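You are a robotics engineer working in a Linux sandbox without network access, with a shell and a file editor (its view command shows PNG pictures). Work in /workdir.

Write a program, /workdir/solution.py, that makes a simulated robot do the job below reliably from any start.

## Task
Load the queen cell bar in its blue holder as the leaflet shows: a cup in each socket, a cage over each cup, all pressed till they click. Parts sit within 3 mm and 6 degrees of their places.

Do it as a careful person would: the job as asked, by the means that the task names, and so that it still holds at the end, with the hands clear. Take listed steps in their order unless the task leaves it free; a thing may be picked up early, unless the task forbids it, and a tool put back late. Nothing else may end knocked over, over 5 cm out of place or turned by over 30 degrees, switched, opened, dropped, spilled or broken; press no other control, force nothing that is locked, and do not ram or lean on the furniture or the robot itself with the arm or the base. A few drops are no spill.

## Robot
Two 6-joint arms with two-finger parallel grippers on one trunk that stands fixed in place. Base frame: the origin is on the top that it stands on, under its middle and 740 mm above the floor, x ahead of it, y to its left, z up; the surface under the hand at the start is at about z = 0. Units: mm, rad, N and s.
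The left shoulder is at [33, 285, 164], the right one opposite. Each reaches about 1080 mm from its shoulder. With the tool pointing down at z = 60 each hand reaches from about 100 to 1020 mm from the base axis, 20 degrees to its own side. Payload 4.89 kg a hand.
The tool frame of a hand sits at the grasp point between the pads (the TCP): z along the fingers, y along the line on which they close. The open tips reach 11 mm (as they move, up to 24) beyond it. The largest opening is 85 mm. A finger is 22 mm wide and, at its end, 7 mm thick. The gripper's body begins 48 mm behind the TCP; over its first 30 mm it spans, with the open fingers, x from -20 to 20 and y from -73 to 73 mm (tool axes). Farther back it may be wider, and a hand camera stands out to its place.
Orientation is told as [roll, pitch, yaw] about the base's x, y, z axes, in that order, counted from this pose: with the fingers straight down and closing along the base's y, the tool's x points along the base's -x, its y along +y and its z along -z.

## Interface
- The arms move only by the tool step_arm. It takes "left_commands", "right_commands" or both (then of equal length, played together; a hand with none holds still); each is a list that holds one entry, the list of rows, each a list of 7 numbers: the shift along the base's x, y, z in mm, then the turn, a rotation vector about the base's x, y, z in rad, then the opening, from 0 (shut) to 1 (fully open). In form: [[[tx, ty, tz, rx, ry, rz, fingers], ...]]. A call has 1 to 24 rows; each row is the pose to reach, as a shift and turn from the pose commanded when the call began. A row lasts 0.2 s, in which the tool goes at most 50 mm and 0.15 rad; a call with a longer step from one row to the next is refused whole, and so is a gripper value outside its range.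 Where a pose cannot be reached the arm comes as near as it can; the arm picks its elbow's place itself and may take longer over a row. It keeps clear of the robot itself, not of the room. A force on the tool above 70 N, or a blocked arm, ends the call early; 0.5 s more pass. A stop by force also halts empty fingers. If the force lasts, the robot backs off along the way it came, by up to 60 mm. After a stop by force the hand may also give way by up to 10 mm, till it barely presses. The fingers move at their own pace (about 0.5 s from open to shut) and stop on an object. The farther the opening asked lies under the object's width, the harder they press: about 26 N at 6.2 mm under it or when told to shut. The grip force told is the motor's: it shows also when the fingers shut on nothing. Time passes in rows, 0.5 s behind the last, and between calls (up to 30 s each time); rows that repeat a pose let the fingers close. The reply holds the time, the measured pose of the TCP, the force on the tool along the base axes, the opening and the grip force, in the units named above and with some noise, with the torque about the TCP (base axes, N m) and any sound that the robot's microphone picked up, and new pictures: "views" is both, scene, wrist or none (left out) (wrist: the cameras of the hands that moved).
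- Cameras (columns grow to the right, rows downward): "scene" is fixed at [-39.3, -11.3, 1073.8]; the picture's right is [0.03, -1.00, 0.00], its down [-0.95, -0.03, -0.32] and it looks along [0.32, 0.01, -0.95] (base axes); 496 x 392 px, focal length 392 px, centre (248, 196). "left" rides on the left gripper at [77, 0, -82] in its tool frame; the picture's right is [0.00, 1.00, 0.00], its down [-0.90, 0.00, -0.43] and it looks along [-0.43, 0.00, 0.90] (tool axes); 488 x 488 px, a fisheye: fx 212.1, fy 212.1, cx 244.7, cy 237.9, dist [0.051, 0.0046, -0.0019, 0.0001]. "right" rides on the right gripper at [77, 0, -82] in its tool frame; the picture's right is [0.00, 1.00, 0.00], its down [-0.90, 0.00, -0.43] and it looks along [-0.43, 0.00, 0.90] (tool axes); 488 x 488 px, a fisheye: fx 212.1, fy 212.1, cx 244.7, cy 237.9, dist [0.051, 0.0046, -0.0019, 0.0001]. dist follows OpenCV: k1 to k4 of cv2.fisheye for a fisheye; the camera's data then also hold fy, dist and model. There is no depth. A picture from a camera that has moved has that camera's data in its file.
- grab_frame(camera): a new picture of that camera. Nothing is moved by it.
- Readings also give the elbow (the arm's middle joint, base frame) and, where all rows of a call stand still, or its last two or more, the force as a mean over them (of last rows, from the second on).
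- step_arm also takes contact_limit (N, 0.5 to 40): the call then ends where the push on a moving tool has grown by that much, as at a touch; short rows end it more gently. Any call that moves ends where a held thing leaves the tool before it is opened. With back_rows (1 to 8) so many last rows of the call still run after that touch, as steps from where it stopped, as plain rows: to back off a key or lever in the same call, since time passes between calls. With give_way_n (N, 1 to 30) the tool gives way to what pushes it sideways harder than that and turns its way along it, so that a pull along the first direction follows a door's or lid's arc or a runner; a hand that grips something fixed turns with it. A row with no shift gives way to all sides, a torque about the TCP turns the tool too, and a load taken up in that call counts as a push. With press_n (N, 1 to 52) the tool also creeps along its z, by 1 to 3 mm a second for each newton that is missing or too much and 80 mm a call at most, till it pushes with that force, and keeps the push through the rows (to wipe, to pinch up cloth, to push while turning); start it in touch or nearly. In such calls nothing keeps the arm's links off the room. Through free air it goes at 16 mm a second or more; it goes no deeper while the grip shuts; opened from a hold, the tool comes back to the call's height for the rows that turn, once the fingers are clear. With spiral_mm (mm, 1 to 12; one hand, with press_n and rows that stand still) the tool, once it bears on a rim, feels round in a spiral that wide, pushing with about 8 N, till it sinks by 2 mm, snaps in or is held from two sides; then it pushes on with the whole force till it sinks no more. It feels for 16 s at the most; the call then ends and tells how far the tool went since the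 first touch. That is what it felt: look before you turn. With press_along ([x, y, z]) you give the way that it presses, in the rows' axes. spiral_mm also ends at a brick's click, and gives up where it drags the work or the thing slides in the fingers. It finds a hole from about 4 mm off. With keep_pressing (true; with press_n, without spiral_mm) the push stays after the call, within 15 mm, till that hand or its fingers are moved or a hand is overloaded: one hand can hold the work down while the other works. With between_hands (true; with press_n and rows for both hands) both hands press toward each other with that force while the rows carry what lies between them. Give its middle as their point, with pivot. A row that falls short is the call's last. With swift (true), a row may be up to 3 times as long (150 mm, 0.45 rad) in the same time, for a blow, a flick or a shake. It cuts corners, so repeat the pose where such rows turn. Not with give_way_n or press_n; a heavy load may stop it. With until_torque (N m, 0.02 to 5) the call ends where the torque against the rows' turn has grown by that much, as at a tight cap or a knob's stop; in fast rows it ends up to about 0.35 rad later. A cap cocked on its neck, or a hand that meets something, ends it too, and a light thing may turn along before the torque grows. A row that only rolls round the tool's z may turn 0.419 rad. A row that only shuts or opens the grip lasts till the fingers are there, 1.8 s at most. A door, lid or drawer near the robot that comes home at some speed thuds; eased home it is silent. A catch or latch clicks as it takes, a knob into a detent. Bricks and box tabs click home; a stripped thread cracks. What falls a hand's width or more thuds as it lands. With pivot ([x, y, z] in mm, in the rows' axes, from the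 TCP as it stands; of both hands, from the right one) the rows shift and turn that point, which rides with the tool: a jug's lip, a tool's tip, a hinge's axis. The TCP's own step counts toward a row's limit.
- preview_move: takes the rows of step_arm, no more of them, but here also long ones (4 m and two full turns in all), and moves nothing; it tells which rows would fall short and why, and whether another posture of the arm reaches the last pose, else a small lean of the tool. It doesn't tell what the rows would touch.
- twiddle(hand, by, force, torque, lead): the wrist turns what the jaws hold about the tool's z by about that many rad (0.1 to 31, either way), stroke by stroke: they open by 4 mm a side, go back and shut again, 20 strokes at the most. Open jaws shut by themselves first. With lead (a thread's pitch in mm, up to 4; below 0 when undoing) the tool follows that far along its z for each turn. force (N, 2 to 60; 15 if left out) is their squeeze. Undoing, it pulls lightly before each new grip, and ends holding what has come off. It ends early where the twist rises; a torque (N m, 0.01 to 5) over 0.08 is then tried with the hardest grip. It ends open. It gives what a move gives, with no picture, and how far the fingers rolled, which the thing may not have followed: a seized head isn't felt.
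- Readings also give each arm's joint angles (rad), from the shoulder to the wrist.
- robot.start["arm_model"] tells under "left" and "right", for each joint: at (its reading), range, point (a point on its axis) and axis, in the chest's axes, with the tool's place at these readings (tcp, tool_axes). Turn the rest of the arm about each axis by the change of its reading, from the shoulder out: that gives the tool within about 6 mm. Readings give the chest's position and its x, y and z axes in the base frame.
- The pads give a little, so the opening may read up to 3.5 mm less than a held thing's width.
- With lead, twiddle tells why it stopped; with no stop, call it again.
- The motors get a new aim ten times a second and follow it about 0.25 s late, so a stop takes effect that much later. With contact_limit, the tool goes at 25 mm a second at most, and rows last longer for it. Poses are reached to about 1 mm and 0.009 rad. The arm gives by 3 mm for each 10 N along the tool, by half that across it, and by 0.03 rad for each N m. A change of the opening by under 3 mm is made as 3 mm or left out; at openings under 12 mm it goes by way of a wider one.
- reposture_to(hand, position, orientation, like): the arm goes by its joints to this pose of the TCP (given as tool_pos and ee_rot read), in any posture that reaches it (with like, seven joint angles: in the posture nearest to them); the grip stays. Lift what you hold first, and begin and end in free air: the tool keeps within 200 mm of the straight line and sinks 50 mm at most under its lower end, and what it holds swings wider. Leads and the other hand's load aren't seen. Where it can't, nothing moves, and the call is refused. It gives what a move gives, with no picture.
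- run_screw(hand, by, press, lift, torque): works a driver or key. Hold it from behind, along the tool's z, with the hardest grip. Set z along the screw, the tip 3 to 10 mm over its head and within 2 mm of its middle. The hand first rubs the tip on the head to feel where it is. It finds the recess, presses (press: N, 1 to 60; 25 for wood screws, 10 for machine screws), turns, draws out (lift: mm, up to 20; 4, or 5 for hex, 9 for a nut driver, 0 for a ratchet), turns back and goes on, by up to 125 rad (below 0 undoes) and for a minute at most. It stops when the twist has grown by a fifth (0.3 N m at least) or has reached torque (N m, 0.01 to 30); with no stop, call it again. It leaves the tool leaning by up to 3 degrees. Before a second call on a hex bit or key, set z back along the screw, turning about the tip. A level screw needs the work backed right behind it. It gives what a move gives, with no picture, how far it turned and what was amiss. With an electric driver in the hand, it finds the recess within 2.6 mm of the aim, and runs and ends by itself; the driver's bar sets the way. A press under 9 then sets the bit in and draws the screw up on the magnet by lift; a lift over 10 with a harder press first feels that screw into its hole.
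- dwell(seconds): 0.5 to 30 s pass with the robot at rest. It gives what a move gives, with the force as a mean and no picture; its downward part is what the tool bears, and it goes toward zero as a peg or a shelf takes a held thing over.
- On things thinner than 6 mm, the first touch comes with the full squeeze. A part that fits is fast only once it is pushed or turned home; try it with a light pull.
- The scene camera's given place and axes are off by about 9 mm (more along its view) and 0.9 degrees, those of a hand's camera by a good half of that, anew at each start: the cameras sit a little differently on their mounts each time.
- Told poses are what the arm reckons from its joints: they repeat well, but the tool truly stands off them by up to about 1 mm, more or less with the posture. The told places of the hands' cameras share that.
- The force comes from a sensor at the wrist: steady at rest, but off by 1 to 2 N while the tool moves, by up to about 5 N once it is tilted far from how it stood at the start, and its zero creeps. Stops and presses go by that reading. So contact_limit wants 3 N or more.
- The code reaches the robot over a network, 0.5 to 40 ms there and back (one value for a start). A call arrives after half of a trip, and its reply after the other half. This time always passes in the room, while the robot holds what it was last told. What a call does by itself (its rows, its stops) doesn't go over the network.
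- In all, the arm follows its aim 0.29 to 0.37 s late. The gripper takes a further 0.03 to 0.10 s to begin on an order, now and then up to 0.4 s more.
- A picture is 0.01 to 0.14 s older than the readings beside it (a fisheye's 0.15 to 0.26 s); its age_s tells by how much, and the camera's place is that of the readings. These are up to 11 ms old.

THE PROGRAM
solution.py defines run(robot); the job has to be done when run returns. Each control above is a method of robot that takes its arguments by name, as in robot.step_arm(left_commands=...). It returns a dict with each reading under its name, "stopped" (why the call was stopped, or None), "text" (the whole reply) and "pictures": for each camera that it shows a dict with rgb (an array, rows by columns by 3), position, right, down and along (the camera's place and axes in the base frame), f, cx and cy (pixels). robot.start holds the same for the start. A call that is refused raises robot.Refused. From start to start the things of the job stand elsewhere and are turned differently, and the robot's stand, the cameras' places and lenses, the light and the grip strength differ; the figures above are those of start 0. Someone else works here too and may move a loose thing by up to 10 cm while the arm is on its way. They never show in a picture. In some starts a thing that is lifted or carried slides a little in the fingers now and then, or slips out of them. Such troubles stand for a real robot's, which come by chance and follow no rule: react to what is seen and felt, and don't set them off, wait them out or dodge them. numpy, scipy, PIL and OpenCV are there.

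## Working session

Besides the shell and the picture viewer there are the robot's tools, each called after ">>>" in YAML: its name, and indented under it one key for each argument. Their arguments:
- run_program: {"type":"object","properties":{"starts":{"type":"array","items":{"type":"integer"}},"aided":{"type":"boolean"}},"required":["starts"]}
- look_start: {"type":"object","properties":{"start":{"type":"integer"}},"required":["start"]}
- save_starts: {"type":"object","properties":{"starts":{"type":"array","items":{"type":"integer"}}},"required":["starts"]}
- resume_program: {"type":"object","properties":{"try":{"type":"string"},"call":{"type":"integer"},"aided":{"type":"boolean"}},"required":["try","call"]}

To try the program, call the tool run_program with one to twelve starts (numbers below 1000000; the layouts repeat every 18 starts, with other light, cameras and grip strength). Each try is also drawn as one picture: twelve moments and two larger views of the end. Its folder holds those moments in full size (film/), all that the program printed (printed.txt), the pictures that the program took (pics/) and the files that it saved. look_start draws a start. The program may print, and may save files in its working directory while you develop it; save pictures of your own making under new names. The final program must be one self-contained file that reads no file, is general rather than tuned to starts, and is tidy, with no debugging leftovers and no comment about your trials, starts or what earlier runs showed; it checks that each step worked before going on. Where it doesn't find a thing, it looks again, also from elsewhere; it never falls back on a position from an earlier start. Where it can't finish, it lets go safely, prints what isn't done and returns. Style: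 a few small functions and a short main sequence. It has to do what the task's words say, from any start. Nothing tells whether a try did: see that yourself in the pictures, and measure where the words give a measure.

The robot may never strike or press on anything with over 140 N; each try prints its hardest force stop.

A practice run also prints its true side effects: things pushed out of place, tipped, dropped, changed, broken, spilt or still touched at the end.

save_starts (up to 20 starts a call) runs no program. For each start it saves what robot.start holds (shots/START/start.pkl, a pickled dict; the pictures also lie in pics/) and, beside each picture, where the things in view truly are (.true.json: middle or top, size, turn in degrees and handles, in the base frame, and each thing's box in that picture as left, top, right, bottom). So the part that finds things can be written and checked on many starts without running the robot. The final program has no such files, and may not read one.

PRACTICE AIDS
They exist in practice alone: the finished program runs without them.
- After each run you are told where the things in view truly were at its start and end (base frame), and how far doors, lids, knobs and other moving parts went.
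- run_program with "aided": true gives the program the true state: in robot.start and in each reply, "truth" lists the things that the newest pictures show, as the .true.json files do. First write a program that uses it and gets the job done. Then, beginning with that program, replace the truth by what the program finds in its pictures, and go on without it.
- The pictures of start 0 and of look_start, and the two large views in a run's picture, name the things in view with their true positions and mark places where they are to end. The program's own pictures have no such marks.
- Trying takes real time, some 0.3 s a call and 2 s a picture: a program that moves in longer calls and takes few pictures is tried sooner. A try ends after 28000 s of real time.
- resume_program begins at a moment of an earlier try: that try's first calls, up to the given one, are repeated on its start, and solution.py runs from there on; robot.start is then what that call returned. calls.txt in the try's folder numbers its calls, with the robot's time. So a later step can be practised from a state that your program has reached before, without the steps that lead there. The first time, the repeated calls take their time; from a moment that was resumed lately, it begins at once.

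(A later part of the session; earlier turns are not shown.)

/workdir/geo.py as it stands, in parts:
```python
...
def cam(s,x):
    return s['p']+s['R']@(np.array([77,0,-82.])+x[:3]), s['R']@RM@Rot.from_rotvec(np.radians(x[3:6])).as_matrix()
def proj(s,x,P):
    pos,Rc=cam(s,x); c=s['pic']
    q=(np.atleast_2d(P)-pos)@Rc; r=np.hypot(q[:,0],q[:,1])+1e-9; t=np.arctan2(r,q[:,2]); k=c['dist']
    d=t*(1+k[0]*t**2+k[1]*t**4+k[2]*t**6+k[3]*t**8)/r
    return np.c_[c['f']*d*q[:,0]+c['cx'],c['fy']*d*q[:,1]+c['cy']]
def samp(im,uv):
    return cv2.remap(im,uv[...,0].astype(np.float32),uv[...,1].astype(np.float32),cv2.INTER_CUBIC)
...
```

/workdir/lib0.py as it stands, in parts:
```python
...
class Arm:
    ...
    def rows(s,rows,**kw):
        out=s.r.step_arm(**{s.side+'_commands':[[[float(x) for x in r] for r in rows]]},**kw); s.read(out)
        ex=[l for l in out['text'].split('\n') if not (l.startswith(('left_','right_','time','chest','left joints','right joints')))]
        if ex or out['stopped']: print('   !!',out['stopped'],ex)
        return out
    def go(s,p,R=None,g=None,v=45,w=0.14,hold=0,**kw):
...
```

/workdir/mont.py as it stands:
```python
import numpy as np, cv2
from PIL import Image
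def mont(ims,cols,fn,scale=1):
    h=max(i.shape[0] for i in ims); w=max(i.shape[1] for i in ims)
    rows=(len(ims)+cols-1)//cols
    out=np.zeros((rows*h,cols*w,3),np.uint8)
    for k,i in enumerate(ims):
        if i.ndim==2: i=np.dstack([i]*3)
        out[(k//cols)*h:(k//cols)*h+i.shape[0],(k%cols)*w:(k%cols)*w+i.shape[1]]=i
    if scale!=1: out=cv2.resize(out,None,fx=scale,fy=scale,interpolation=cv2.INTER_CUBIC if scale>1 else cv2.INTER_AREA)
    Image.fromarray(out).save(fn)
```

>>> run_program:
  starts: [1,3,9,10,12,13,14,15,16,17]

```text
start 1: the program ran to its end; ended at 67 s after 46 calls; force stops 0; side effects: none; picture: runs/005_start1/film.png
truly, at the start (base frame, mm): cell bar middle [120.0, 53.0, 12.0], turned 107.0 degrees; queen cell cup middle [324.0, 454.0, 9.0], turned -94.0 degrees; roller cage middle [470.0, -42.0, 14.0], turned 164.0 degrees; queen cell cup middle [237.0, 199.0, 9.0], turned -54.0 degrees; roller cage middle [144.0, -104.0, 14.0], turned 87.0 degrees; queen cell cup middle [334.0, 403.0, 9.0], turned 27.0 degrees; roller cage middle [414.0, -121.0, 14.0], turned -81.0 degrees; queen cell cup middle [260.0, 110.0, 9.0], turned 4.0 degrees; roller cage middle [335.0, -327.0, 14.0], turned 7.0 degrees; queen cell cup middle [320.0, 31.0, 21.0], turned 93.0 degrees; roller cage middle [389.0, -288.0, 24.0], turned 66.0 degrees; cell bar leaflet middle [586.0, -23.0, 133.0], turned -96.0 degrees; cage rack middle [371.0, -228.0, 11.0], turned -83.0 degrees; cup rack middle [340.0, 305.0, 10.0], turned -90.0 degrees
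truly, at the end (base frame, mm): cell bar middle [120.0, 53.0, 12.0], turned 107.0 degrees; queen cell cup middle [324.0, 454.0, 9.0], turned -94.0 degrees; roller cage middle [470.0, -42.0, 14.0], turned 164.0 degrees; queen cell cup middle [237.0, 199.0, 9.0], turned -54.0 degrees; roller cage middle [144.0, -104.0, 14.0], turned 87.0 degrees; queen cell cup middle [334.0, 403.0, 9.0], turned 27.0 degrees; roller cage middle [414.0, -121.0, 14.0], turned -81.0 degrees; queen cell cup middle [260.0, 110.0, 9.0], turned 4.0 degrees; roller cage middle [335.0, -327.0, 14.0], turned 7.0 degrees; queen cell cup middle [320.0, 31.0, 21.0], turned 93.0 degrees; roller cage middle [389.0, -288.0, 24.0], turned 66.0 degrees; frame bottom bar middle [370.0, 625.0, 25.0], turned -90.0 degrees; frame top bar middle [310.0, 625.0, 30.0], turned -90.0 degrees; bar rest middle [340.0, 625.0, 10.0], turned -90.0 degrees; cup rack middle [340.0, 305.0, 10.0], turned -90.0 degrees; cage rack middle [371.0, -228.0, 11.0], turned -83.0 degrees
[334.19180349  38.69882851  12.        ]
holder [347.  39. 101.] [347.3  39.2 100.4]
holder [334. -34. 101.] [334.6 -34.2 100.5]
holder [327.  39. 178.] [326.3  38.5 178.4]
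holder [334. 111. 101.] [334.4 111.7 101.1]
fix [ 0.4 -0.4 -0.2] [0.007, -0.003, 0.001]
fix [ 0.4 -0.4 -0.3] [-0.003, 0.002, 0.002]
fix [-0.4  0.2  0.2] [-0.003, 0.003, 0.002]
fix [-0.4  0.1  0.2] [-0.002, -0.006, 0.002]
fix [0.7 0.1 0.1] [0.002, 0.002, -0.004]
holder [347.  39. 101.] [347.6  39.2 100.5]
holder [334. 111. 101.] [334.1 111.2 100.8]
holder [327.  39. 178.] [326.5  38.9 178.1]
holder [334. -34. 101.] [334.8 -34.4 101.2]

start 3: the program ran to its end; ended at 65 s after 46 calls; force stops 0; side effects: none; picture: runs/005_start3/film.png
truly, at the start (base frame, mm): cell bar middle [134.0, -110.0, 12.0], turned 86.0 degrees; queen cell cup middle [456.0, 195.0, 9.0], turned -166.0 degrees; roller cage middle [206.0, -74.0, 14.0], turned -147.0 degrees; queen cell cup middle [344.0, 55.0, 21.0], turned -116.0 degrees; roller cage middle [444.0, -264.0, 14.0], turned 131.0 degrees; queen cell cup middle [180.0, 111.0, 9.0], turned 49.0 degrees; roller cage middle [341.0, -126.0, 20.0], turned -89.0 degrees; queen cell cup middle [233.0, 217.0, 9.0], turned 39.0 degrees; roller cage middle [451.0, -1.0, 14.0], turned -6.0 degrees; queen cell cup middle [253.0, 42.0, 9.0], turned 15.0 degrees; roller cage middle [355.0, -337.0, 14.0], turned 45.0 degrees; cell bar leaflet middle [608.0, 96.0, 133.0], turned -91.0 degrees; cage rack middle [340.0, -225.0, 11.0], turned -90.0 degrees; cup rack middle [340.0, 305.0, 10.0], turned -90.0 degrees
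truly, at the end (base frame, mm): cell bar middle [134.0, -110.0, 12.0], turned 86.0 degrees; queen cell cup middle [456.0, 195.0, 9.0], turned -166.0 degrees; roller cage middle [206.0, -74.0, 14.0], turned -147.0 degrees; queen cell cup middle [344.0, 55.0, 21.0], turned -116.0 degrees; roller cage middle [444.0, -264.0, 14.0], turned 131.0 degrees; queen cell cup middle [180.0, 111.0, 9.0], turned 49.0 degrees; roller cage middle [341.0, -126.0, 20.0], turned -89.0 degrees; queen cell cup middle [233.0, 217.0, 9.0], turned 39.0 degrees; roller cage middle [451.0, -1.0, 14.0], turned -6.0 degrees; queen cell cup middle [253.0, 42.0, 9.0], turned 15.0 degrees; roller cage middle [355.0, -337.0, 14.0], turned 45.0 degrees; cup rack middle [340.0, 305.0, 10.0], turned -90.0 degrees; cage rack middle [340.0, -225.0, 11.0], turned -90.0 degrees
[337.66918486  45.9034221   12.        ]
holder [350.  46. 101.] [350.6  46.5 100.8]
holder [338. -27. 101.] [337.8 -27.4 100.9]
holder [331.  46. 178.] [330.8  46.1 178.5]
holder [338. 119. 101.] [336.9 118.7 100.6]
fix [ 1.  -0.2  1. ] [-0.004, 0.004, 0.007]
fix [-0.1  0.6  0. ] [0.001, -0.003, -0.002]
fix [-0.3 -0.8 -0.9] [0.001, -0.003, -0.002]
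fix [0.1 0.8 0.1] [-0.003, 0.003, -0.002]
fix [-0.4 -1.1 -0.2] [-0.003, 0.003, -0.002]
holder [350.  46. 101.] [350.8  45.9 100.9]
holder [338. 119. 101.] [337.8 118.5 100.5]
holder [331.  46. 178.] [330.5  46.3 178.2]
holder [338. -27. 101.] [337.7 -26.9 100.7]

start 9: the program ran to its end; ended at 66 s after 46 calls; force stops 0; side effects: none; picture: runs/005_start9/film.png
truly, at the start (base frame, mm): cell bar middle [400.0, 179.0, 12.0], turned 97.0 degrees; queen cell cup middle [378.0, 330.0, 9.0], turned 96.0 degrees; roller cage middle [212.0, -182.0, 14.0], turned 104.0 degrees; queen cell cup middle [149.0, 58.0, 9.0], turned -149.0 degrees; roller cage middle [373.0, -36.0, 14.0], turned -77.0 degrees; queen cell cup middle [149.0, 259.0, 9.0], turned 163.0 degrees; roller cage middle [415.0, -188.0, 14.0], turned 79.0 degrees; queen cell cup middle [209.0, 324.0, 9.0], turned -74.0 degrees; roller cage middle [260.0, 9.0, 26.0], turned -157.0 degrees; queen cell cup middle [124.0, 112.0, 9.0], turned 119.0 degrees; roller cage middle [269.0, -71.0, 26.0], turned -1.0 degrees; cell bar leaflet middle [560.0, -27.0, 133.0], turned -90.0 degrees; cup rack middle [290.0, 255.0, 10.0], turned -90.0 degrees
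truly, at the end (base frame, mm): cell bar middle [400.0, 179.0, 12.0], turned 97.0 degrees; queen cell cup middle [378.0, 330.0, 9.0], turned 96.0 degrees; roller cage middle [212.0, -182.0, 14.0], turned 104.0 degrees; queen cell cup middle [149.0, 58.0, 9.0], turned -149.0 degrees; roller cage middle [373.0, -36.0, 14.0], turned -77.0 degrees; queen cell cup middle [149.0, 259.0, 9.0], turned 163.0 degrees; roller cage middle [415.0, -188.0, 14.0], turned 79.0 degrees; roller cage middle [260.0, 9.0, 26.0], turned -157.0 degrees; queen cell cup middle [124.0, 112.0, 9.0], turned 119.0 degrees; roller cage middle [269.0, -71.0, 26.0], turned -1.0 degrees; frame bottom bar middle [320.0, 575.0, 25.0], turned -90.0 degrees; frame top bar middle [260.0, 575.0, 30.0], turned -90.0 degrees; bar rest middle [290.0, 575.0, 10.0], turned -90.0 degrees; cage rack middle [279.0, -291.0, 11.0], turned -86.0 degrees; cup rack middle [290.0, 255.0, 10.0], turned -90.0 degrees
[287.50082699 -12.00446354  12.        ]
holder [300. -12. 101.] [301.2 -11.6 100.8]
holder [288. -85. 101.] [287.  -85.4 101.4]
holder [280. -12. 178.] [280.6 -11.7 178.2]
holder [288.  61. 101.] [287.4  61.1 100.9]
fix [-0.3 -0.2 -0.1] [-0.001, -0.002, 0.0]
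fix [-0.7 -0.2 -0.2] [-0.001, -0.002, 0.0]
fix [ 0.5  0.1 -0.2] [-0.004, 0.007, 0.0]
fix [ 0.3 -0.1  0.8] [0.007, 0.0, 0.0]
fix [0.2 1.  0. ] [-0.002, -0.002, 0.0]
holder [300. -12. 101.] [300.2 -12.3 100.5]
holder [288.  61. 101.] [288.1  60.5 100.8]
holder [280. -12. 178.] [280.5 -12.1 178.5]
holder [288. -85. 101.] [287.6 -84.7 100.9]

start 10: the program ran to its end; ended at 67 s after 46 calls; force stops 0; side effects: none; picture: runs/005_start10/film.png
truly, at the start (base frame, mm): cell bar middle [144.0, 59.0, 12.0], turned -82.0 degrees; queen cell cup middle [370.0, 220.0, 9.0], turned 15.0 degrees; roller cage middle [174.0, -171.0, 14.0], turned 125.0 degrees; queen cell cup middle [296.0, 78.0, 21.0], turned 6.0 degrees; roller cage middle [421.0, 2.0, 14.0], turned 169.0 degrees; queen cell cup middle [226.0, 4.0, 9.0], turned 161.0 degrees; roller cage middle [291.0, -276.0, 14.0], turned -100.0 degrees; queen cell cup middle [373.0, 84.0, 9.0], turned -34.0 degrees; roller cage middle [175.0, -124.0, 14.0], turned -4.0 degrees; queen cell cup middle [127.0, 215.0, 9.0], turned 27.0 degrees; roller cage middle [288.0, -311.0, 14.0], turned 1.0 degrees; cell bar leaflet middle [532.0, 69.0, 133.0], turned -84.0 degrees; cage rack middle [304.0, -169.0, 11.0], turned -93.0 degrees
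truly, at the end (base frame, mm): cell bar middle [144.0, 59.0, 12.0], turned -82.0 degrees; queen cell cup middle [370.0, 220.0, 9.0], turned 15.0 degrees; roller cage middle [174.0, -171.0, 14.0], turned 125.0 degrees; queen cell cup middle [296.0, 78.0, 21.0], turned 6.0 degrees; roller cage middle [421.0, 2.0, 14.0], turned 169.0 degrees; queen cell cup middle [226.0, 4.0, 9.0], turned 161.0 degrees; roller cage middle [291.0, -276.0, 14.0], turned -100.0 degrees; queen cell cup middle [373.0, 84.0, 9.0], turned -34.0 degrees; roller cage middle [175.0, -124.0, 14.0], turned -4.0 degrees; queen cell cup middle [127.0, 215.0, 9.0], turned 27.0 degrees; roller cage middle [288.0, -311.0, 14.0], turned 1.0 degrees; cup rack middle [290.0, 355.0, 10.0], turned -90.0 degrees
[292.78523156  92.4595698   12.        ]
holder [305.  92. 101.] [305.8  92.4 101.2]
holder [293.  20. 101.] [292.5  20.3 100.7]
holder [286.  92. 178.] [285.9  92.  178.5]
holder [293. 165. 101.] [292.9 165.2 100.7]
fix [ 0.1 -0.1 -0.2] [0.003, 0.002, 0.0]
fix [-0.2  0.3  0.3] [-0.009, -0.005, 0.0]
fix [-0.2  0.2 -0.6] [0.002, 0.0, 0.0]
fix [-0.1  0.3  0.3] [0.002, 0.0, 0.0]
fix [-0.1  0.3  0.2] [0.002, 0.002, 0.0]
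holder [305.  92. 101.] [304.8  93.4 101.4]
holder [293. 165. 101.] [293.4 165.  100.9]
holder [286.  92. 178.] [285.2  92.4 177.9]
holder [293.  20. 101.] [293.1  19.3 100.8]

start 12: the program ran to its end; ended at 67 s after 46 calls; force stops 0; side effects: none; picture: runs/005_start12/film.png
truly, at the start (base frame, mm): cell bar middle [230.0, -232.0, 12.0], turned -90.0 degrees; queen cell cup middle [260.0, 340.0, 9.0], turned 176.0 degrees; roller cage middle [226.0, 195.0, 14.0], turned 127.0 degrees; queen cell cup middle [158.0, -46.0, 9.0], turned 2.0 degrees; roller cage middle [319.0, -7.0, 26.0], turned -43.0 degrees; queen cell cup middle [188.0, 51.0, 9.0], turned 87.0 degrees; roller cage middle [304.0, -82.0, 26.0], turned 152.0 degrees; queen cell cup middle [418.0, 73.0, 9.0], turned -128.0 degrees; roller cage middle [358.0, -382.0, 14.0], turned -166.0 degrees; queen cell cup middle [364.0, 381.0, 9.0], turned 112.0 degrees; roller cage middle [414.0, -72.0, 20.0], turned 127.0 degrees; cell bar leaflet middle [616.0, -111.0, 133.0], turned -92.0 degrees; cup rack middle [340.0, 255.0, 10.0], turned -90.0 degrees
truly, at the end (base frame, mm): cell bar middle [230.0, -232.0, 12.0], turned -90.0 degrees; queen cell cup middle [260.0, 340.0, 9.0], turned 176.0 degrees; roller cage middle [226.0, 195.0, 14.0], turned 127.0 degrees; queen cell cup middle [158.0, -46.0, 9.0], turned 2.0 degrees; roller cage middle [319.0, -7.0, 26.0], turned -43.0 degrees; queen cell cup middle [188.0, 51.0, 9.0], turned 87.0 degrees; roller cage middle [304.0, -82.0, 26.0], turned 152.0 degrees; queen cell cup middle [418.0, 73.0, 9.0], turned -128.0 degrees; roller cage middle [358.0, -382.0, 14.0], turned -166.0 degrees; queen cell cup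 middle [364.0, 381.0, 9.0], turned 112.0 degrees; roller cage middle [414.0, -72.0, 20.0], turned 127.0 degrees; frame bottom bar middle [370.0, 575.0, 25.0], turned -90.0 degrees; frame top bar middle [310.0, 575.0, 30.0], turned -90.0 degrees; bar rest middle [340.0, 575.0, 10.0], turned -90.0 degrees; cage rack middle [340.0, -275.0, 11.0], turned -90.0 degrees; cup rack middle [340.0, 255.0, 10.0], turned -90.0 degrees
[334.99845555  -9.35519929  12.        ]
holder [348.  -9. 101.] [347.9  -9.4 101. ]
holder [335. -82. 101.] [334.8 -82.  100.6]
holder [328.  -9. 178.] [328.3  -9.8 178.1]
holder [335.  63. 101.] [334.8  63.7 100.9]
fix [-0.4 -0.3  0.3] [0.004, -0.005, -0.002]
fix [ 0.4 -0.1 -0.5] [-0.007, 0.0, -0.002]
fix [ 0.4 -0.2  0.3] [0.001, -0.002, -0.002]
fix [-0.4 -0.3 -0.4] [0.003, 0.005, 0.005]
fix [-0.2  0.5  0.6] [0.002, -0.004, -0.004]
holder [348.  -9. 101.] [348.1 -10.2 100.5]
holder [335.  63. 101.] [335.4  63.9 100.7]
holder [328.  -9. 178.] [327.5  -9.8 178.7]
holder [335. -82. 101.] [335.  -82.3 101.1]

start 13: the program ran to its end; ended at 66 s after 46 calls; force stops 0; side effects: none; picture: runs/005_start13/film.png
truly, at the start (base frame, mm): cell bar middle [169.0, 140.0, 12.0], turned -114.0 degrees; queen cell cup middle [312.0, 380.0, 9.0], turned -51.0 degrees; roller cage middle [187.0, -78.0, 14.0], turned -138.0 degrees; queen cell cup middle [268.0, 180.0, 21.0], turned -138.0 degrees; roller cage middle [398.0, -250.0, 14.0], turned 73.0 degrees; queen cell cup middle [181.0, 378.0, 9.0], turned -132.0 degrees; roller cage middle [278.0, -276.0, 19.0], turned -158.0 degrees; queen cell cup middle [312.0, 341.0, 9.0], turned 146.0 degrees; roller cage middle [348.0, -170.0, 24.0], turned 95.0 degrees; queen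 cell cup middle [353.0, 170.0, 9.0], turned -73.0 degrees; roller cage middle [359.0, 20.0, 14.0], turned 81.0 degrees; cell bar leaflet middle [552.0, 0.0, 133.0], turned -93.0 degrees; cup rack middle [385.0, 356.0, 10.0], turned -88.0 degrees; cage rack middle [290.0, -175.0, 11.0], turned -90.0 degrees
truly, at the end (base frame, mm): cell bar middle [169.0, 140.0, 12.0], turned -114.0 degrees; queen cell cup middle [312.0, 380.0, 9.0], turned -51.0 degrees; roller cage middle [187.0, -78.0, 14.0], turned -138.0 degrees; queen cell cup middle [268.0, 180.0, 21.0], turned -138.0 degrees; roller cage middle [398.0, -250.0, 14.0], turned 73.0 degrees; queen cell cup middle [181.0, 378.0, 9.0], turned -132.0 degrees; roller cage middle [278.0, -276.0, 19.0], turned -158.0 degrees; queen cell cup middle [312.0, 341.0, 9.0], turned 146.0 degrees; roller cage middle [348.0, -170.0, 24.0], turned 95.0 degrees; queen cell cup middle [353.0, 170.0, 9.0], turned -73.0 degrees; roller cage middle [359.0, 20.0, 14.0], turned 81.0 degrees; cup rack middle [385.0, 356.0, 10.0], turned -88.0 degrees; frame bottom bar middle [320.0, 675.0, 25.0], turned -90.0 degrees; frame top bar middle [260.0, 675.0, 30.0], turned -90.0 degrees; bar rest middle [290.0, 675.0, 10.0], turned -90.0 degrees
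[288.42518156  90.00957042  12.        ]
holder [301.  90. 101.] [301.1  89.7 101.3]
holder [288.  17. 101.] [288.3  17.3 100.5]
holder [281.  90. 178.] [281.6  89.7 178.3]
holder [288. 163. 101.] [288.5 162.8 101.3]
fix [ 0.4 -0.1  0.5] [0.007, -0.005, -0.006]
fix [0.3 0.1 0.1] [-0.004, 0.002, 0.003]
fix [0.3 0.2 0.1] [-0.004, 0.002, 0.003]
fix [-0.4 -0.2 -0.2] [0.005, -0.003, -0.003]
fix [-0.4 -0.1 -0.1] [0.004, -0.003, -0.003]
holder [301.  90. 101.] [301.6  89.8 100.8]
holder [288. 163. 101.] [288.8 162.8 100.7]
holder [281.  90. 178.] [281.6  89.9 178.2]
holder [288.  17. 101.] [287.6  17.8 101. ]

start 14: the program ran to its end; ended at 68 s after 46 calls; force stops 0; side effects: none; picture: runs/005_start14/film.png
truly, at the start (base frame, mm): cell bar middle [110.0, 102.0, 12.0], turned -106.0 degrees; queen cell cup middle [454.0, 105.0, 9.0], turned 68.0 degrees; roller cage middle [202.0, 34.0, 14.0], turned -40.0 degrees; queen cell cup middle [342.0, -36.0, 21.0], turned -72.0 degrees; roller cage middle [242.0, 75.0, 14.0], turned -147.0 degrees; queen cell cup middle [420.0, 170.0, 9.0], turned -22.0 degrees; roller cage middle [470.0, -127.0, 14.0], turned 6.0 degrees; queen cell cup middle [400.0, 36.0, 9.0], turned 0.0 degrees; roller cage middle [438.0, -145.0, 14.0], turned 175.0 degrees; queen cell cup middle [245.0, 277.0, 9.0], turned 38.0 degrees; roller cage middle [459.0, -198.0, 14.0], turned 13.0 degrees; cell bar leaflet middle [605.0, 165.0, 133.0], turned -96.0 degrees; cup rack middle [340.0, 305.0, 10.0], turned -90.0 degrees; cage rack middle [340.0, -225.0, 11.0], turned -90.0 degrees
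truly, at the end (base frame, mm): cell bar middle [110.0, 102.0, 12.0], turned -106.0 degrees; queen cell cup middle [454.0, 105.0, 9.0], turned 68.0 degrees; roller cage middle [202.0, 34.0, 14.0], turned -40.0 degrees; queen cell cup middle [342.0, -36.0, 21.0], turned -72.0 degrees; roller cage middle [242.0, 75.0, 14.0], turned -147.0 degrees; queen cell cup middle [420.0, 170.0, 9.0], turned -22.0 degrees; roller cage middle [470.0, -127.0, 14.0], turned 6.0 degrees; queen cell cup middle [400.0, 36.0, 9.0], turned 0.0 degrees; roller cage middle [438.0, -145.0, 14.0], turned 175.0 degrees; queen cell cup middle [245.0, 277.0, 9.0], turned 38.0 degrees; roller cage middle [459.0, -198.0, 14.0], turned 13.0 degrees; frame bottom bar middle [370.0, 625.0, 25.0], turned -90.0 degrees; frame top bar middle [310.0, 625.0, 30.0], turned -90.0 degrees; bar rest middle [340.0, 625.0, 10.0], turned -90.0 degrees; cup rack middle [340.0, 305.0, 10.0], turned -90.0 degrees; cell bar leaflet middle [605.0, 165.0, 133.0], turned -96.0 degrees
[340.1230043  38.4543388  12.       ]
holder [353.  38. 101.] [352.3  38.4 101.2]
holder [340. -34. 101.] [340.5 -34.1 100.7]
holder [333.  38. 178.] [332.9  38.8 178.6]
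holder [340. 111. 101.] [340.2 111.  100.8]
fix [-0.3 -0.5 -0.1] [-0.002, 0.005, 0.002]
fix [ 0.6  0.8 -0.3] [-0.002, -0.003, 0.001]
fix [-0.3 -0.3  0.7] [-0.002, -0.005, 0.001]
fix [-0.4 -0.6 -0.2] [0.007, 0.004, 0.002]
fix [ 0.6  0.6 -0.4] [-0.002, 0.004, -0.009]
holder [353.  38. 101.] [353.3  38.2 100.5]
holder [340. 111. 101.] [340.  111.6 101. ]
holder [333.  38. 178.] [332.6  38.3 178. ]
holder [340. -34. 101.] [340.5 -33.9 100.7]

start 15: the program ran to its end; ended at 66 s after 46 calls; force stops 0; side effects: none; picture: runs/005_start15/film.png
truly, at the start (base frame, mm): cell bar middle [188.0, 25.0, 12.0], turned -93.0 degrees; queen cell cup middle [374.0, 239.0, 9.0], turned 79.0 degrees; roller cage middle [176.0, -287.0, 14.0], turned -47.0 degrees; queen cell cup middle [117.0, 111.0, 9.0], turned -154.0 degrees; roller cage middle [402.0, -44.0, 14.0], turned -129.0 degrees; queen cell cup middle [296.0, 64.0, 21.0], turned 122.0 degrees; roller cage middle [328.0, 2.0, 26.0], turned 66.0 degrees; queen cell cup middle [262.0, -33.0, 21.0], turned 6.0 degrees; roller cage middle [171.0, -184.0, 14.0], turned -162.0 degrees; queen cell cup middle [149.0, 220.0, 9.0], turned 36.0 degrees; roller cage middle [415.0, -400.0, 19.0], turned 0.0 degrees; cell bar leaflet middle [555.0, 10.0, 133.0], turned -93.0 degrees; cage rack middle [356.0, -313.0, 11.0], turned -71.0 degrees; cup rack middle [290.0, 255.0, 10.0], turned -90.0 degrees
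truly, at the end (base frame, mm): cell bar middle [188.0, 25.0, 12.0], turned -93.0 degrees; queen cell cup middle [374.0, 239.0, 9.0], turned 79.0 degrees; roller cage middle [176.0, -287.0, 14.0], turned -47.0 degrees; queen cell cup middle [117.0, 111.0, 9.0], turned -154.0 degrees; roller cage middle [402.0, -44.0, 14.0], turned -129.0 degrees; queen cell cup middle [296.0, 64.0, 21.0], turned 122.0 degrees; roller cage middle [328.0, 2.0, 26.0], turned 66.0 degrees; queen cell cup middle [262.0, -33.0, 21.0], turned 6.0 degrees; roller cage middle [171.0, -184.0, 14.0], turned -162.0 degrees; queen cell cup middle [149.0, 220.0, 9.0], turned 36.0 degrees; roller cage middle [415.0, -400.0, 19.0], turned 0.0 degrees; frame bottom bar middle [320.0, 575.0, 25.0], turned -90.0 degrees; frame top bar middle [260.0, 575.0, 30.0], turned -90.0 degrees; bar rest middle [290.0, 575.0, 10.0], turned -90.0 degrees; cage rack middle [356.0, -313.0, 11.0], turned -71.0 degrees; cup rack middle [290.0, 255.0, 10.0], turned -90.0 degrees
[288.31337118  -1.75560481  12.        ]
holder [301.  -2. 101.] [301.4  -1.2 101.4]
holder [288. -74. 101.] [288.2 -74.9 100.8]
holder [281.  -2. 178.] [281.2  -1.7 177.6]
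holder [288.  71. 101.] [288.3  70.8 101. ]
fix [ 0.1 -0.1 -0.1] [0.0, -0.002, -0.002]
fix [ 0.3  0.  -0.1] [-0.002, -0.002, 0.007]
fix [ 0.4 -0.1 -0.1] [0.002, 0.007, -0.002]
fix [-0.8  0.4  0.5] [-0.002, -0.002, -0.002]
fix [ 0.1 -0.1 -0.4] [-0.002, -0.002, -0.002]
holder [301.  -2. 101.] [301.2  -1.2 101.7]
holder [288.  71. 101.] [288.3  69.9 100.6]
holder [281.  -2. 178.] [281.3  -1.4 178. ]
holder [288. -74. 101.] [288.2 -75.2 100.8]

start 16: the program ran to its end; ended at 68 s after 46 calls; force stops 0; side effects: none; picture: runs/005_start16/film.png
truly, at the start (base frame, mm): cell bar middle [173.0, 160.0, 12.0], turned -88.0 degrees; queen cell cup middle [398.0, 148.0, 9.0], turned -29.0 degrees; roller cage middle [369.0, -238.0, 24.0], turned 51.0 degrees; queen cell cup middle [184.0, 360.0, 9.0], turned 12.0 degrees; roller cage middle [203.0, -93.0, 14.0], turned 83.0 degrees; queen cell cup middle [220.0, 176.0, 9.0], turned 92.0 degrees; roller cage middle [374.0, -309.0, 19.0], turned -48.0 degrees; queen cell cup middle [363.0, 196.0, 9.0], turned -63.0 degrees; roller cage middle [177.0, -223.0, 14.0], turned -168.0 degrees; roller cage middle [511.0, -293.0, 14.0], turned -54.0 degrees; cell bar leaflet middle [543.0, 136.0, 133.0], turned -92.0 degrees; cage rack middle [371.0, -202.0, 11.0], turned -95.0 degrees
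truly, at the end (base frame, mm): cell bar middle [173.0, 160.0, 12.0], turned -88.0 degrees; queen cell cup middle [398.0, 148.0, 9.0], turned -29.0 degrees; roller cage middle [369.0, -238.0, 24.0], turned 51.0 degrees; queen cell cup middle [184.0, 360.0, 9.0], turned 12.0 degrees; roller cage middle [203.0, -93.0, 14.0], turned 83.0 degrees; queen cell cup middle [220.0, 176.0, 9.0], turned 92.0 degrees; roller cage middle [374.0, -309.0, 19.0], turned -48.0 degrees; queen cell cup middle [363.0, 196.0, 9.0], turned -63.0 degrees; roller cage middle [177.0, -223.0, 14.0], turned -168.0 degrees; queen cell cup middle [107.0, 149.0, 9.0], turned 141.0 degrees; roller cage middle [511.0, -293.0, 14.0], turned -54.0 degrees; cup rack middle [290.0, 355.0, 10.0], turned -90.0 degrees; cell bar leaflet middle [543.0, 136.0, 133.0], turned -92.0 degrees; cage rack middle [371.0, -202.0, 11.0], turned -95.0 degrees
[290.22154044  89.51632133  12.        ]
holder [303.  90. 101.] [303.2  89.1 101. ]
holder [290.  17. 101.] [290.   16.5 100.3]
holder [283.  90. 178.] [283.2  90.2 178.3]
holder [290. 162. 101.] [290.2 162.  101.2]
fix [0.2 0.  0. ] [-0.002, -0.007, -0.004]
fix [ 0.2 -0.1 -0.3] [0.005, 0.003, 0.005]
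fix [ 0.2  0.  -0.2] [-0.003, 0.002, -0.004]
fix [-0.5 -0.1  0.7] [-0.002, -0.007, 0.005]
fix [-0.5  0.  -0.5] [0.005, 0.003, -0.004]
holder [303.  90. 101.] [303.5  89.  100.5]
holder [290. 162. 101.] [289.9 162.  101.1]
holder [283.  90. 178.] [283.4  89.2 178.4]
holder [290.  17. 101.] [290.1  17.  101. ]

start 17: the program ran to its end; ended at 67 s after 46 calls; force stops 0; side effects: none; picture: runs/005_start17/film.png
truly, at the start (base frame, mm): cell bar middle [159.0, 89.0, 12.0], turned 85.0 degrees; queen cell cup middle [442.0, 89.0, 9.0], turned 35.0 degrees; roller cage middle [311.0, -351.0, 14.0], turned -44.0 degrees; queen cell cup middle [227.0, 29.0, 9.0], turned 21.0 degrees; roller cage middle [287.0, 18.0, 24.0], turned -112.0 degrees; queen cell cup middle [288.0, 415.0, 9.0], turned 57.0 degrees; roller cage middle [315.0, -298.0, 19.0], turned -47.0 degrees; queen cell cup middle [228.0, 338.0, 9.0], turned -71.0 degrees; roller cage middle [239.0, -65.0, 14.0], turned -62.0 degrees; queen cell cup middle [321.0, -43.0, 21.0], turned 157.0 degrees; roller cage middle [434.0, -111.0, 14.0], turned 173.0 degrees; cell bar leaflet middle [607.0, 142.0, 133.0], turned -87.0 degrees
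truly, at the end (base frame, mm): cell bar middle [159.0, 89.0, 12.0], turned 85.0 degrees; queen cell cup middle [442.0, 89.0, 9.0], turned 35.0 degrees; roller cage middle [311.0, -351.0, 14.0], turned -44.0 degrees; queen cell cup middle [227.0, 29.0, 9.0], turned 21.0 degrees; roller cage middle [287.0, 18.0, 24.0], turned -112.0 degrees; queen cell cup middle [288.0, 415.0, 9.0], turned 57.0 degrees; roller cage middle [315.0, -298.0, 19.0], turned -47.0 degrees; queen cell cup middle [228.0, 338.0, 9.0], turned -71.0 degrees; roller cage middle [239.0, -65.0, 14.0], turned -62.0 degrees; queen cell cup middle [321.0, -43.0, 21.0], turned 157.0 degrees; roller cage middle [434.0, -111.0, 14.0], turned 173.0 degrees; frame bottom bar middle [370.0, 625.0, 25.0], turned -90.0 degrees; frame top bar middle [310.0, 625.0, 30.0], turned -90.0 degrees; bar rest middle [340.0, 625.0, 10.0], turned -90.0 degrees; cup rack middle [340.0, 305.0, 10.0], turned -90.0 degrees; cage rack middle [252.0, -249.0, 11.0], turned -108.0 degrees
[339.86365577  30.58566072  12.        ]
holder [353.  31. 101.] [352.3  30.4 101.4]
holder [340. -42. 101.] [340.1 -42.1 100.5]
holder [333.  31. 178.] [332.6  30.8 178.4]
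holder [340. 103. 101.] [339.7 103.1 100.4]
fix [ 0.2  0.7 -0.2] [0.002, -0.007, 0.0]
fix [ 0.  -0.7  0.1] [0.002, 0.0, 0.0]
fix [0.1 0.4 0.1] [0.002, 0.0, 0.0]
fix [ 0.  -0.6  0.1] [0.002, 0.0, 0.0]
fix [0.2 0.4 0.2] [-0.007, 0.002, 0.0]
holder [353.  31. 101.] [353.   30.6 101.3]
holder [340. 103. 101.] [340.1 104.  100.7]
holder [333.  31. 178.] [332.7  30.2 177.8]
holder [340. -42. 101.] [339.8 -42.2 101.1]
```

```bash
cd /workdir; mkdir -p data; for s in 1 3 9 10 12 13 14 15 16 17; do cp runs/005_start$s/shots.pkl data/s$s.pkl; done; cat > m3.py <<'E'
from geo import *
ims=[]
for st in(1,13,15,17):
    S=pickle.load(open(f'data/s{st}.pkl','rb'))
    xs=np.arange(620,20,-1.6); ys=np.arange(600,-560,-1.6); P=np.stack(np.broadcast_arrays(xs[:,None],ys[None],12.),-1)
    best=np.full(P.shape[:2],1e9); out=np.zeros(P.shape,np.uint8)
    for s in S[:8]:
        x=np.zeros(6); uv=proj(s,x,P.reshape(-1,3)).reshape(*P.shape[:2],2); d=np.linalg.norm(P[...,:2]-cam(s,x)[0][:2],axis=-1)
        ok=(uv[...,1]<275)&(d<best); out[ok]=samp(s['pic']['rgb'],uv)[ok]; best[ok]=d[ok]
    ims.append(out)
mont(ims,2,'v/a.png')
ims=[]
for st in(1,3,9,10,12,13,14,15,16,17):
    S=pickle.load(open(f'data/s{st}.pkl','rb'))
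    for i in(8,12): ims.append(S[i]['pic']['rgb'][100:280,110:390])
mont(ims,5,'v/b.png')
E
python3 m3.py
```

```text
(no output)
```

View /workdir/v/a.png

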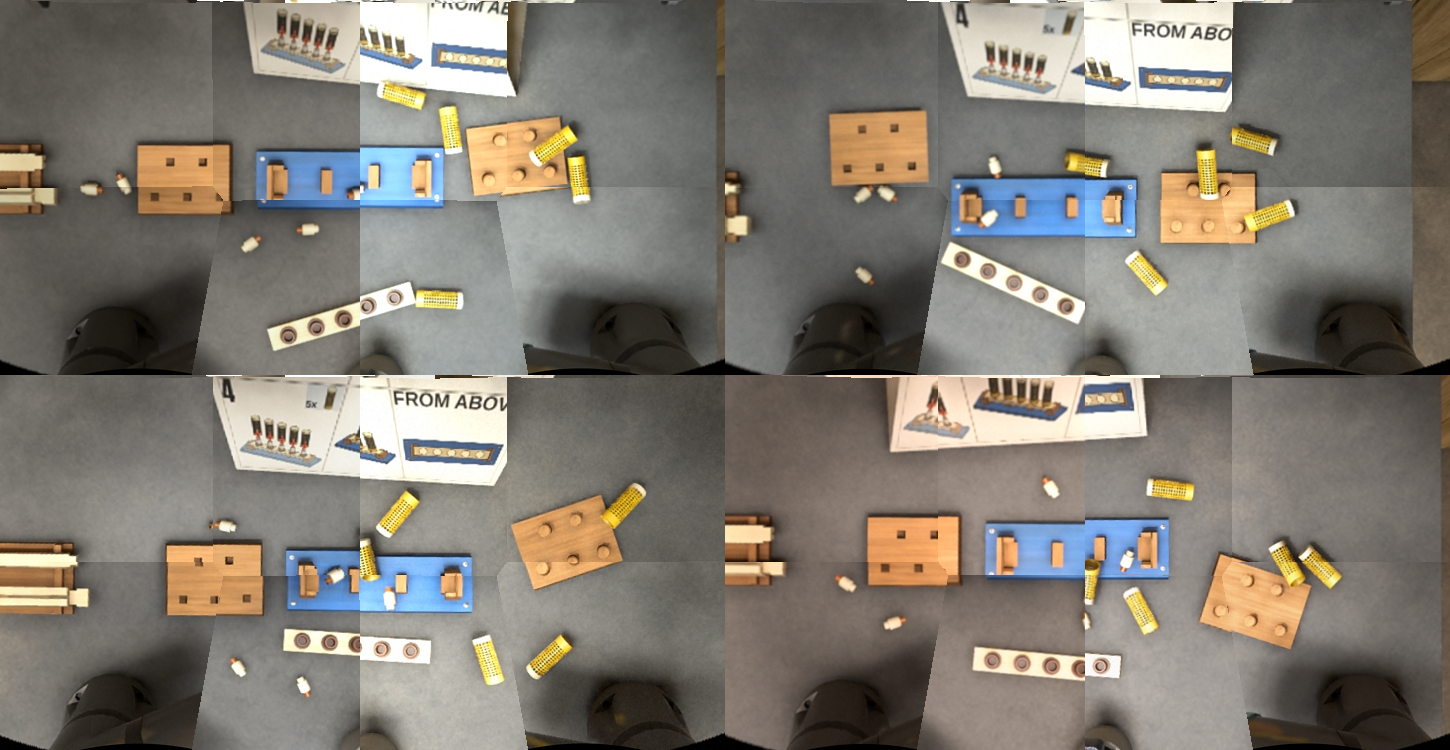

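View /workdir/v/b.png

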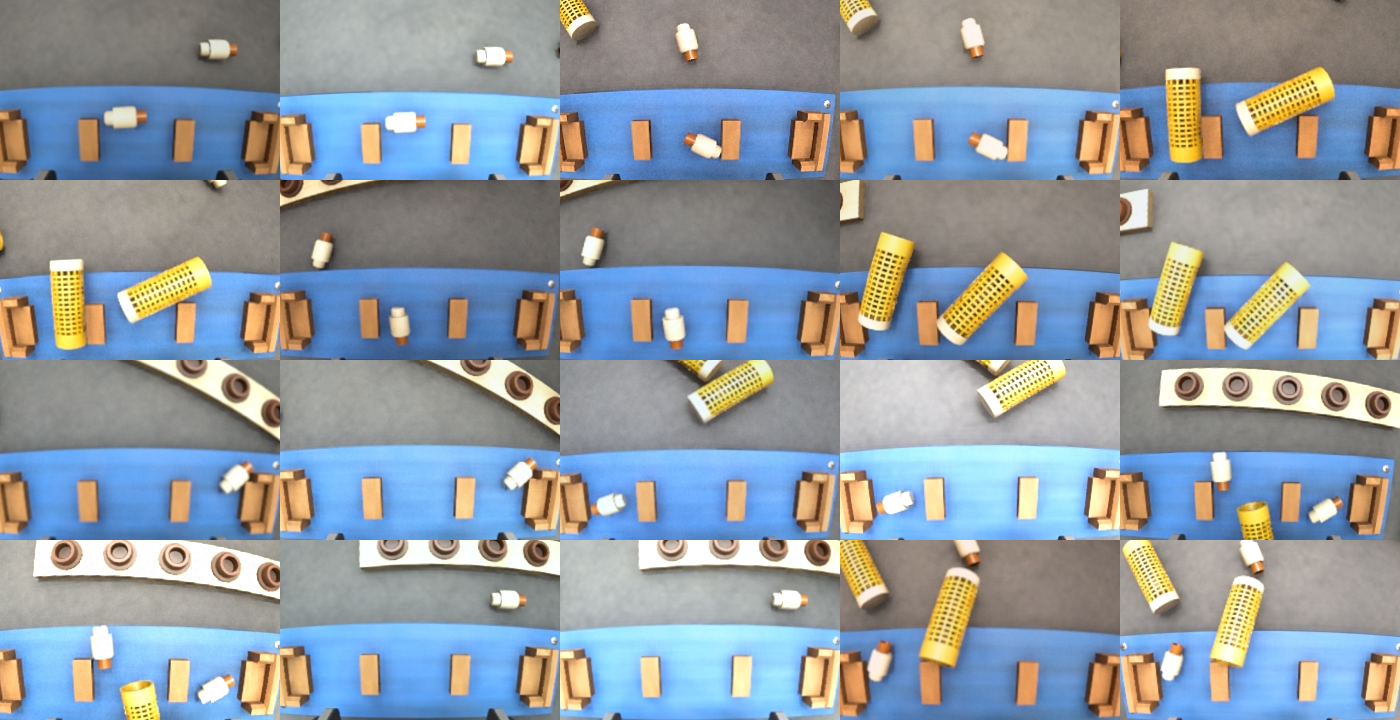

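```bash
cd /workdir
cat lib0.py > kin0.py; cat >> kin0.py <<'E'
def unit(v): return np.asarray(v,float)/np.linalg.norm(v)
def axes(sg,p,z):
    W=p-242*z-[60,420*sg,0]; az=np.arctan2(W[1],W[0])+sg*np.arcsin(min(1,134/np.hypot(*W[:2])))
    e=np.array([np.cos(az),np.sin(az),0]); n=-sg*np.array([-e[1],e[0],0]); return e,n,unit(sg*np.cross(n,z))
def rot_of(sg,p,z,tw):
    a=axes(sg,p,z)[2]; x=Rot.from_rotvec(-z*tw).apply(-a); return np.c_[x,np.cross(z,x),z]
def twist(sg,p,R):
    a=axes(sg,p,R[:,2])[2]; return np.arctan2(np.cross(a,-R[:,0])@-R[:,2],-a@R[:,0])
E
cat kin0.py > solution.py; cat >> solution.py <<'E'
def run(robot):
    L=Arm(robot,'left'); Rr=Arm(robot,'right')
    L.go([450,L.p[1],330]); L.go([450,480,330]); Rr.go([450,-480,330])
    print(twist(1,L.p,L.R),L.last['left_joint angles'],twist(-1,Rr.p,Rr.R),Rr.last['right_joint angles'])
    rng=np.random.default_rng(0); out=[]
    for A,sg in((L,1),(Rr,-1)):
        A.go([400,150*sg,200])
        for k in range(450):
            p=np.array([rng.uniform(100,330),rng.uniform(-430,480)*sg,rng.uniform(25,45)])
            t=rng.choice([0,.3,.5,.785]); b=rng.uniform(-np.pi,np.pi); z=-np.array([np.sin(t)*np.cos(b),np.sin(t)*np.sin(b),np.cos(t)]); tw=rng.uniform(-3,3)
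            t0=twist(sg,A.p,A.R); rows=[]
            for f in np.linspace(0,1,7)[1:]:
                q=A.p+f*(p+[0,0,130]-A.p); zz=unit(A.R[:,2]*(1-f)+z*f); R=rot_of(sg,q,zz,t0+f*(tw-t0))
                rows.append([*(q-A.p),*Rot.from_matrix(R@A.R.T).as_rotvec(),.5])
            R=rot_of(sg,p+[0,0,130],z,tw)
            for h in(65,0): rows.append([*(p+[0,0,h]-A.p),*rows[-1][3:]])
            try: o=robot.preview_move(**{A.side+'_commands':[[[float(x) for x in r] for r in rows]]})
            except robot.Refused as e: o={'text':'REFUSED '+str(e)}
            out.append((sg,p,R,o))
        A.go([450,480*sg,330])
    pickle.dump(out,open('prev.pkl','wb'))
E
```

```text
(no output)
```

>>> run_program:
  starts: [8]

```text
start 8: the program ran to its end; ended at 42 s after 907 calls; force stops 0; side effects: none; picture: runs/006_start8/film.png
truly, at the start (base frame, mm): cell bar middle [199.0, 84.0, 12.0], turned -96.0 degrees; queen cell cup middle [356.0, 158.0, 9.0], turned -46.0 degrees; roller cage middle [204.0, -192.0, 14.0], turned -160.0 degrees; queen cell cup middle [117.0, 81.0, 9.0], turned 143.0 degrees; roller cage middle [111.0, -26.0, 14.0], turned 153.0 degrees; queen cell cup middle [416.0, 326.0, 9.0], turned -151.0 degrees; roller cage middle [381.0, -348.0, 14.0], turned -140.0 degrees; queen cell cup middle [127.0, 174.0, 9.0], turned -163.0 degrees; roller cage middle [385.0, -208.0, 14.0], turned 15.0 degrees; queen cell cup middle [402.0, 382.0, 9.0], turned -178.0 degrees; roller cage middle [265.0, -164.0, 14.0], turned 116.0 degrees; cell bar leaflet middle [573.0, -60.0, 133.0], turned -88.0 degrees; cage rack middle [303.0, -262.0, 11.0], turned -74.0 degrees; cup rack middle [290.0, 305.0, 10.0], turned -90.0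 degrees
truly, at the end (base frame, mm): cell bar middle [199.0, 84.0, 12.0], turned -96.0 degrees; queen cell cup middle [356.0, 158.0, 9.0], turned -46.0 degrees; roller cage middle [204.0, -192.0, 14.0], turned -160.0 degrees; queen cell cup middle [117.0, 81.0, 9.0], turned 143.0 degrees; roller cage middle [111.0, -26.0, 14.0], turned 153.0 degrees; queen cell cup middle [416.0, 326.0, 9.0], turned -151.0 degrees; roller cage middle [381.0, -348.0, 14.0], turned -140.0 degrees; queen cell cup middle [127.0, 174.0, 9.0], turned -163.0 degrees; roller cage middle [385.0, -208.0, 14.0], turned 15.0 degrees; queen cell cup middle [402.0, 382.0, 9.0], turned -178.0 degrees; roller cage middle [265.0, -164.0, 14.0], turned 116.0 degrees; frame bottom bar middle [320.0, 625.0, 25.0], turned -90.0 degrees; frame top bar middle [260.0, 625.0, 30.0], turned -90.0 degrees; bar rest middle [290.0, 625.0, 10.0], turned -90.0 degrees; cup rack middle [290.0, 305.0, 10.0], turned -90.0 degrees; cage rack middle [303.0, -262.0, 11.0], turned -74.0 degrees
-0.501077594431607 [-0.501, -0.288, 0.0, 1.859, 1.567, 1.566, -0.503] 0.49686992482235526 [-0.497, -0.286, 0.0, 1.855, 1.569, 1.573, -0.497]
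```

```bash
cd /workdir; cp $(ls -d runs/*_start8 | tail -1)/prev.pkl .; python3 -c "
import pickle,re,collections
O=pickle.load(open('prev.pkl','rb'))
c=collections.Counter(re.sub(r'[-0-9.]+','N',o[3]['text'])[:170] for o in O)
for k,v in c.most_common(14): print(v,repr(k))
print([o[3] for o in O if 'every' not in o[3]['text']][:2], [o[3] for o in O if 'every' in o[3]['text']][0])
"
```

```text
400 'every row is in reach'
41 'left hand would fall short: row N, N, N, N (row N: the arm would meet the other arm; short by N mm and N rad; no clear posture reaches the last pose from here)'
32 'left hand would fall short: row N, N, N (row N: the arm would meet the other arm; short by N mm and N rad; no clear posture reaches the last pose from here; it does with '
31 'right hand would fall short: row N, N, N, N (row N: the arm would meet the other arm; short by N mm and N rad; no clear posture reaches the last pose from here)'
27 "right hand would fall short: row N, N, N (row N: the arm would meet the robot's body; short by N mm and N rad; no clear posture reaches the last pose from here; it does w"
26 'right hand would fall short: row N, N, N (row N: the arm would meet the other arm; short by N mm and N rad; no clear posture reaches the last pose from here; it does with'
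20 "left hand would fall short: row N, N, N, N (row N: the arm would meet the robot's body; short by N mm and N rad; no clear posture reaches the last pose from here)"
20 'right hand would fall short: row N, N, N (row N: joint N at its end (N is at the shoulder); short by N mm and N rad; another posture of the arm reaches the last pose)'
19 "left hand would fall short: row N, N, N, N (row N: the arm would meet the robot's body; short by N mm and N rad; no clear posture reaches the last pose from here; it does"
18 "left hand would fall short: row N, N, N, N, N (row N: the arm would meet the robot's body; short by N mm and N rad; no clear posture reaches the last pose from here)"
18 "left hand would fall short: row N, N, N (row N: the arm would meet the robot's body; short by N mm and N rad; no clear posture reaches the last pose from here; it does wi"
18 "right hand would fall short: row N (row N: the arm would meet the robot's body; short by N mm and N rad; no clear posture reaches the last pose from here; it does with th"
17 'left hand would fall short: row N, N, N (row N: joint N at its end (N is at the shoulder); short by N mm and N rad; another posture of the arm reaches the last pose)'
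17 "right hand would fall short: row N, N, N, N (row N: the arm would meet the robot's body; short by N mm and N rad; no clear posture reaches the last pose from here)"
[{'stopped': None, 'text': "left hand would fall short: row 5, 6, 7, 8 (row 5: the arm would meet the robot's body; short by 4.0 mm and 0.017 rad; no clear posture reaches the last pose from here)", 'left hand would fall short': "row 5, 6, 7, 8 (row 5: the arm would meet the robot's body; short by 4.0 mm and 0.017 rad; no clear posture reaches the last pose from here)", 'pictures': {}}, {'stopped': None, 'text': 'left hand would fall short: row 6, 7, 8 (row 6: joint 6 at its end (1 is at the shoulder); short by 10.0 mm and 0.855 rad; no clear posture reaches the last pose from here; it does with the tool turned by [-0.07, -0.244, -0.07] rad about the base axes)', 'left hand would fall short': 'row 6, 7, 8 (row 6: joint 6 at its end (1 is at the shoulder); short by 10.0 mm and 0.855 rad; no clear posture reaches the last pose from here; it does with the tool turned by [-0.07, -0.244, -0.07] rad about the base axes)', 'pictures': {}}] {'stopped': None, 'text': 'every row is in reach', 'every row is in reach': '', 'pictures': {}}
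```

```bash
cd /workdir; cat > m4.py <<'E'
import pickle,re,numpy as np
from kin0 import *
import cv2
from PIL import Image
O=pickle.load(open('prev.pkl','rb'))
im=np.full((760,1400,3),255,np.uint8); im2=np.full((500,1400,3),255,np.uint8)
def px(p): return (int(700-p[1]),int(600-p[0]))
for b in((60,420),(60,-420),(0,0)): cv2.circle(im,px(b),60 if b[1] else 30,(0,0,0),1)
rows=[]
for sg,p,R,o in O:
    t=o['text']; k='ok' if 'every' in t else 'other' if 'other arm' in t else 'body' if "robot's body" in t else re.search(r'\(row \d+: ([^;(]*)',t).group(1)
    W=p-242*R[:,2]; col={'ok':(0,170,0),'other':(0,0,255),'body':(255,0,0)}.get(k,(200,0,200) if 'joint' in k else (255,160,0))
    rows.append(k); m=np.array([1,sg,1])
    cv2.circle(im,px(W*m),3,col,-1)
import collections; print(collections.Counter(rows))
Image.fromarray(im[150:]).save('v/a.png')
for (sg,p,R,o),k in zip(O,rows):
    if 'joint 6' in k and np.random.rand()<.4: print(k,round(twist(sg,p,R),2),end='; ')
E
python3 m4.py
```

```text
Counter({'ok': 400, 'body': 235, 'other': 191, 'joint 6 at its end ': 65, 'joint 3 at its end ': 9})
joint 6 at its end  -2.47; joint 6 at its end  -2.51; joint 6 at its end  -2.9; joint 6 at its end  -2.89; joint 6 at its end  -2.47; joint 6 at its end  -2.16; joint 6 at its end  -2.53; joint 6 at its end  -2.97; joint 6 at its end  -2.02; joint 6 at its end  -2.43; joint 6 at its end  -2.81; joint 6 at its end  -2.43; joint 6 at its end  2.57; joint 6 at its end  2.92; joint 6 at its end  2.58; joint 6 at its end  2.31; joint 6 at its end  2.83; joint 6 at its end  2.14; joint 6 at its end  2.21; joint 6 at its end  2.71; joint 6 at its end  1.98; joint 6 at its end  2.5; joint 6 at its end  2.46; joint 6 at its end  2.2; 
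```

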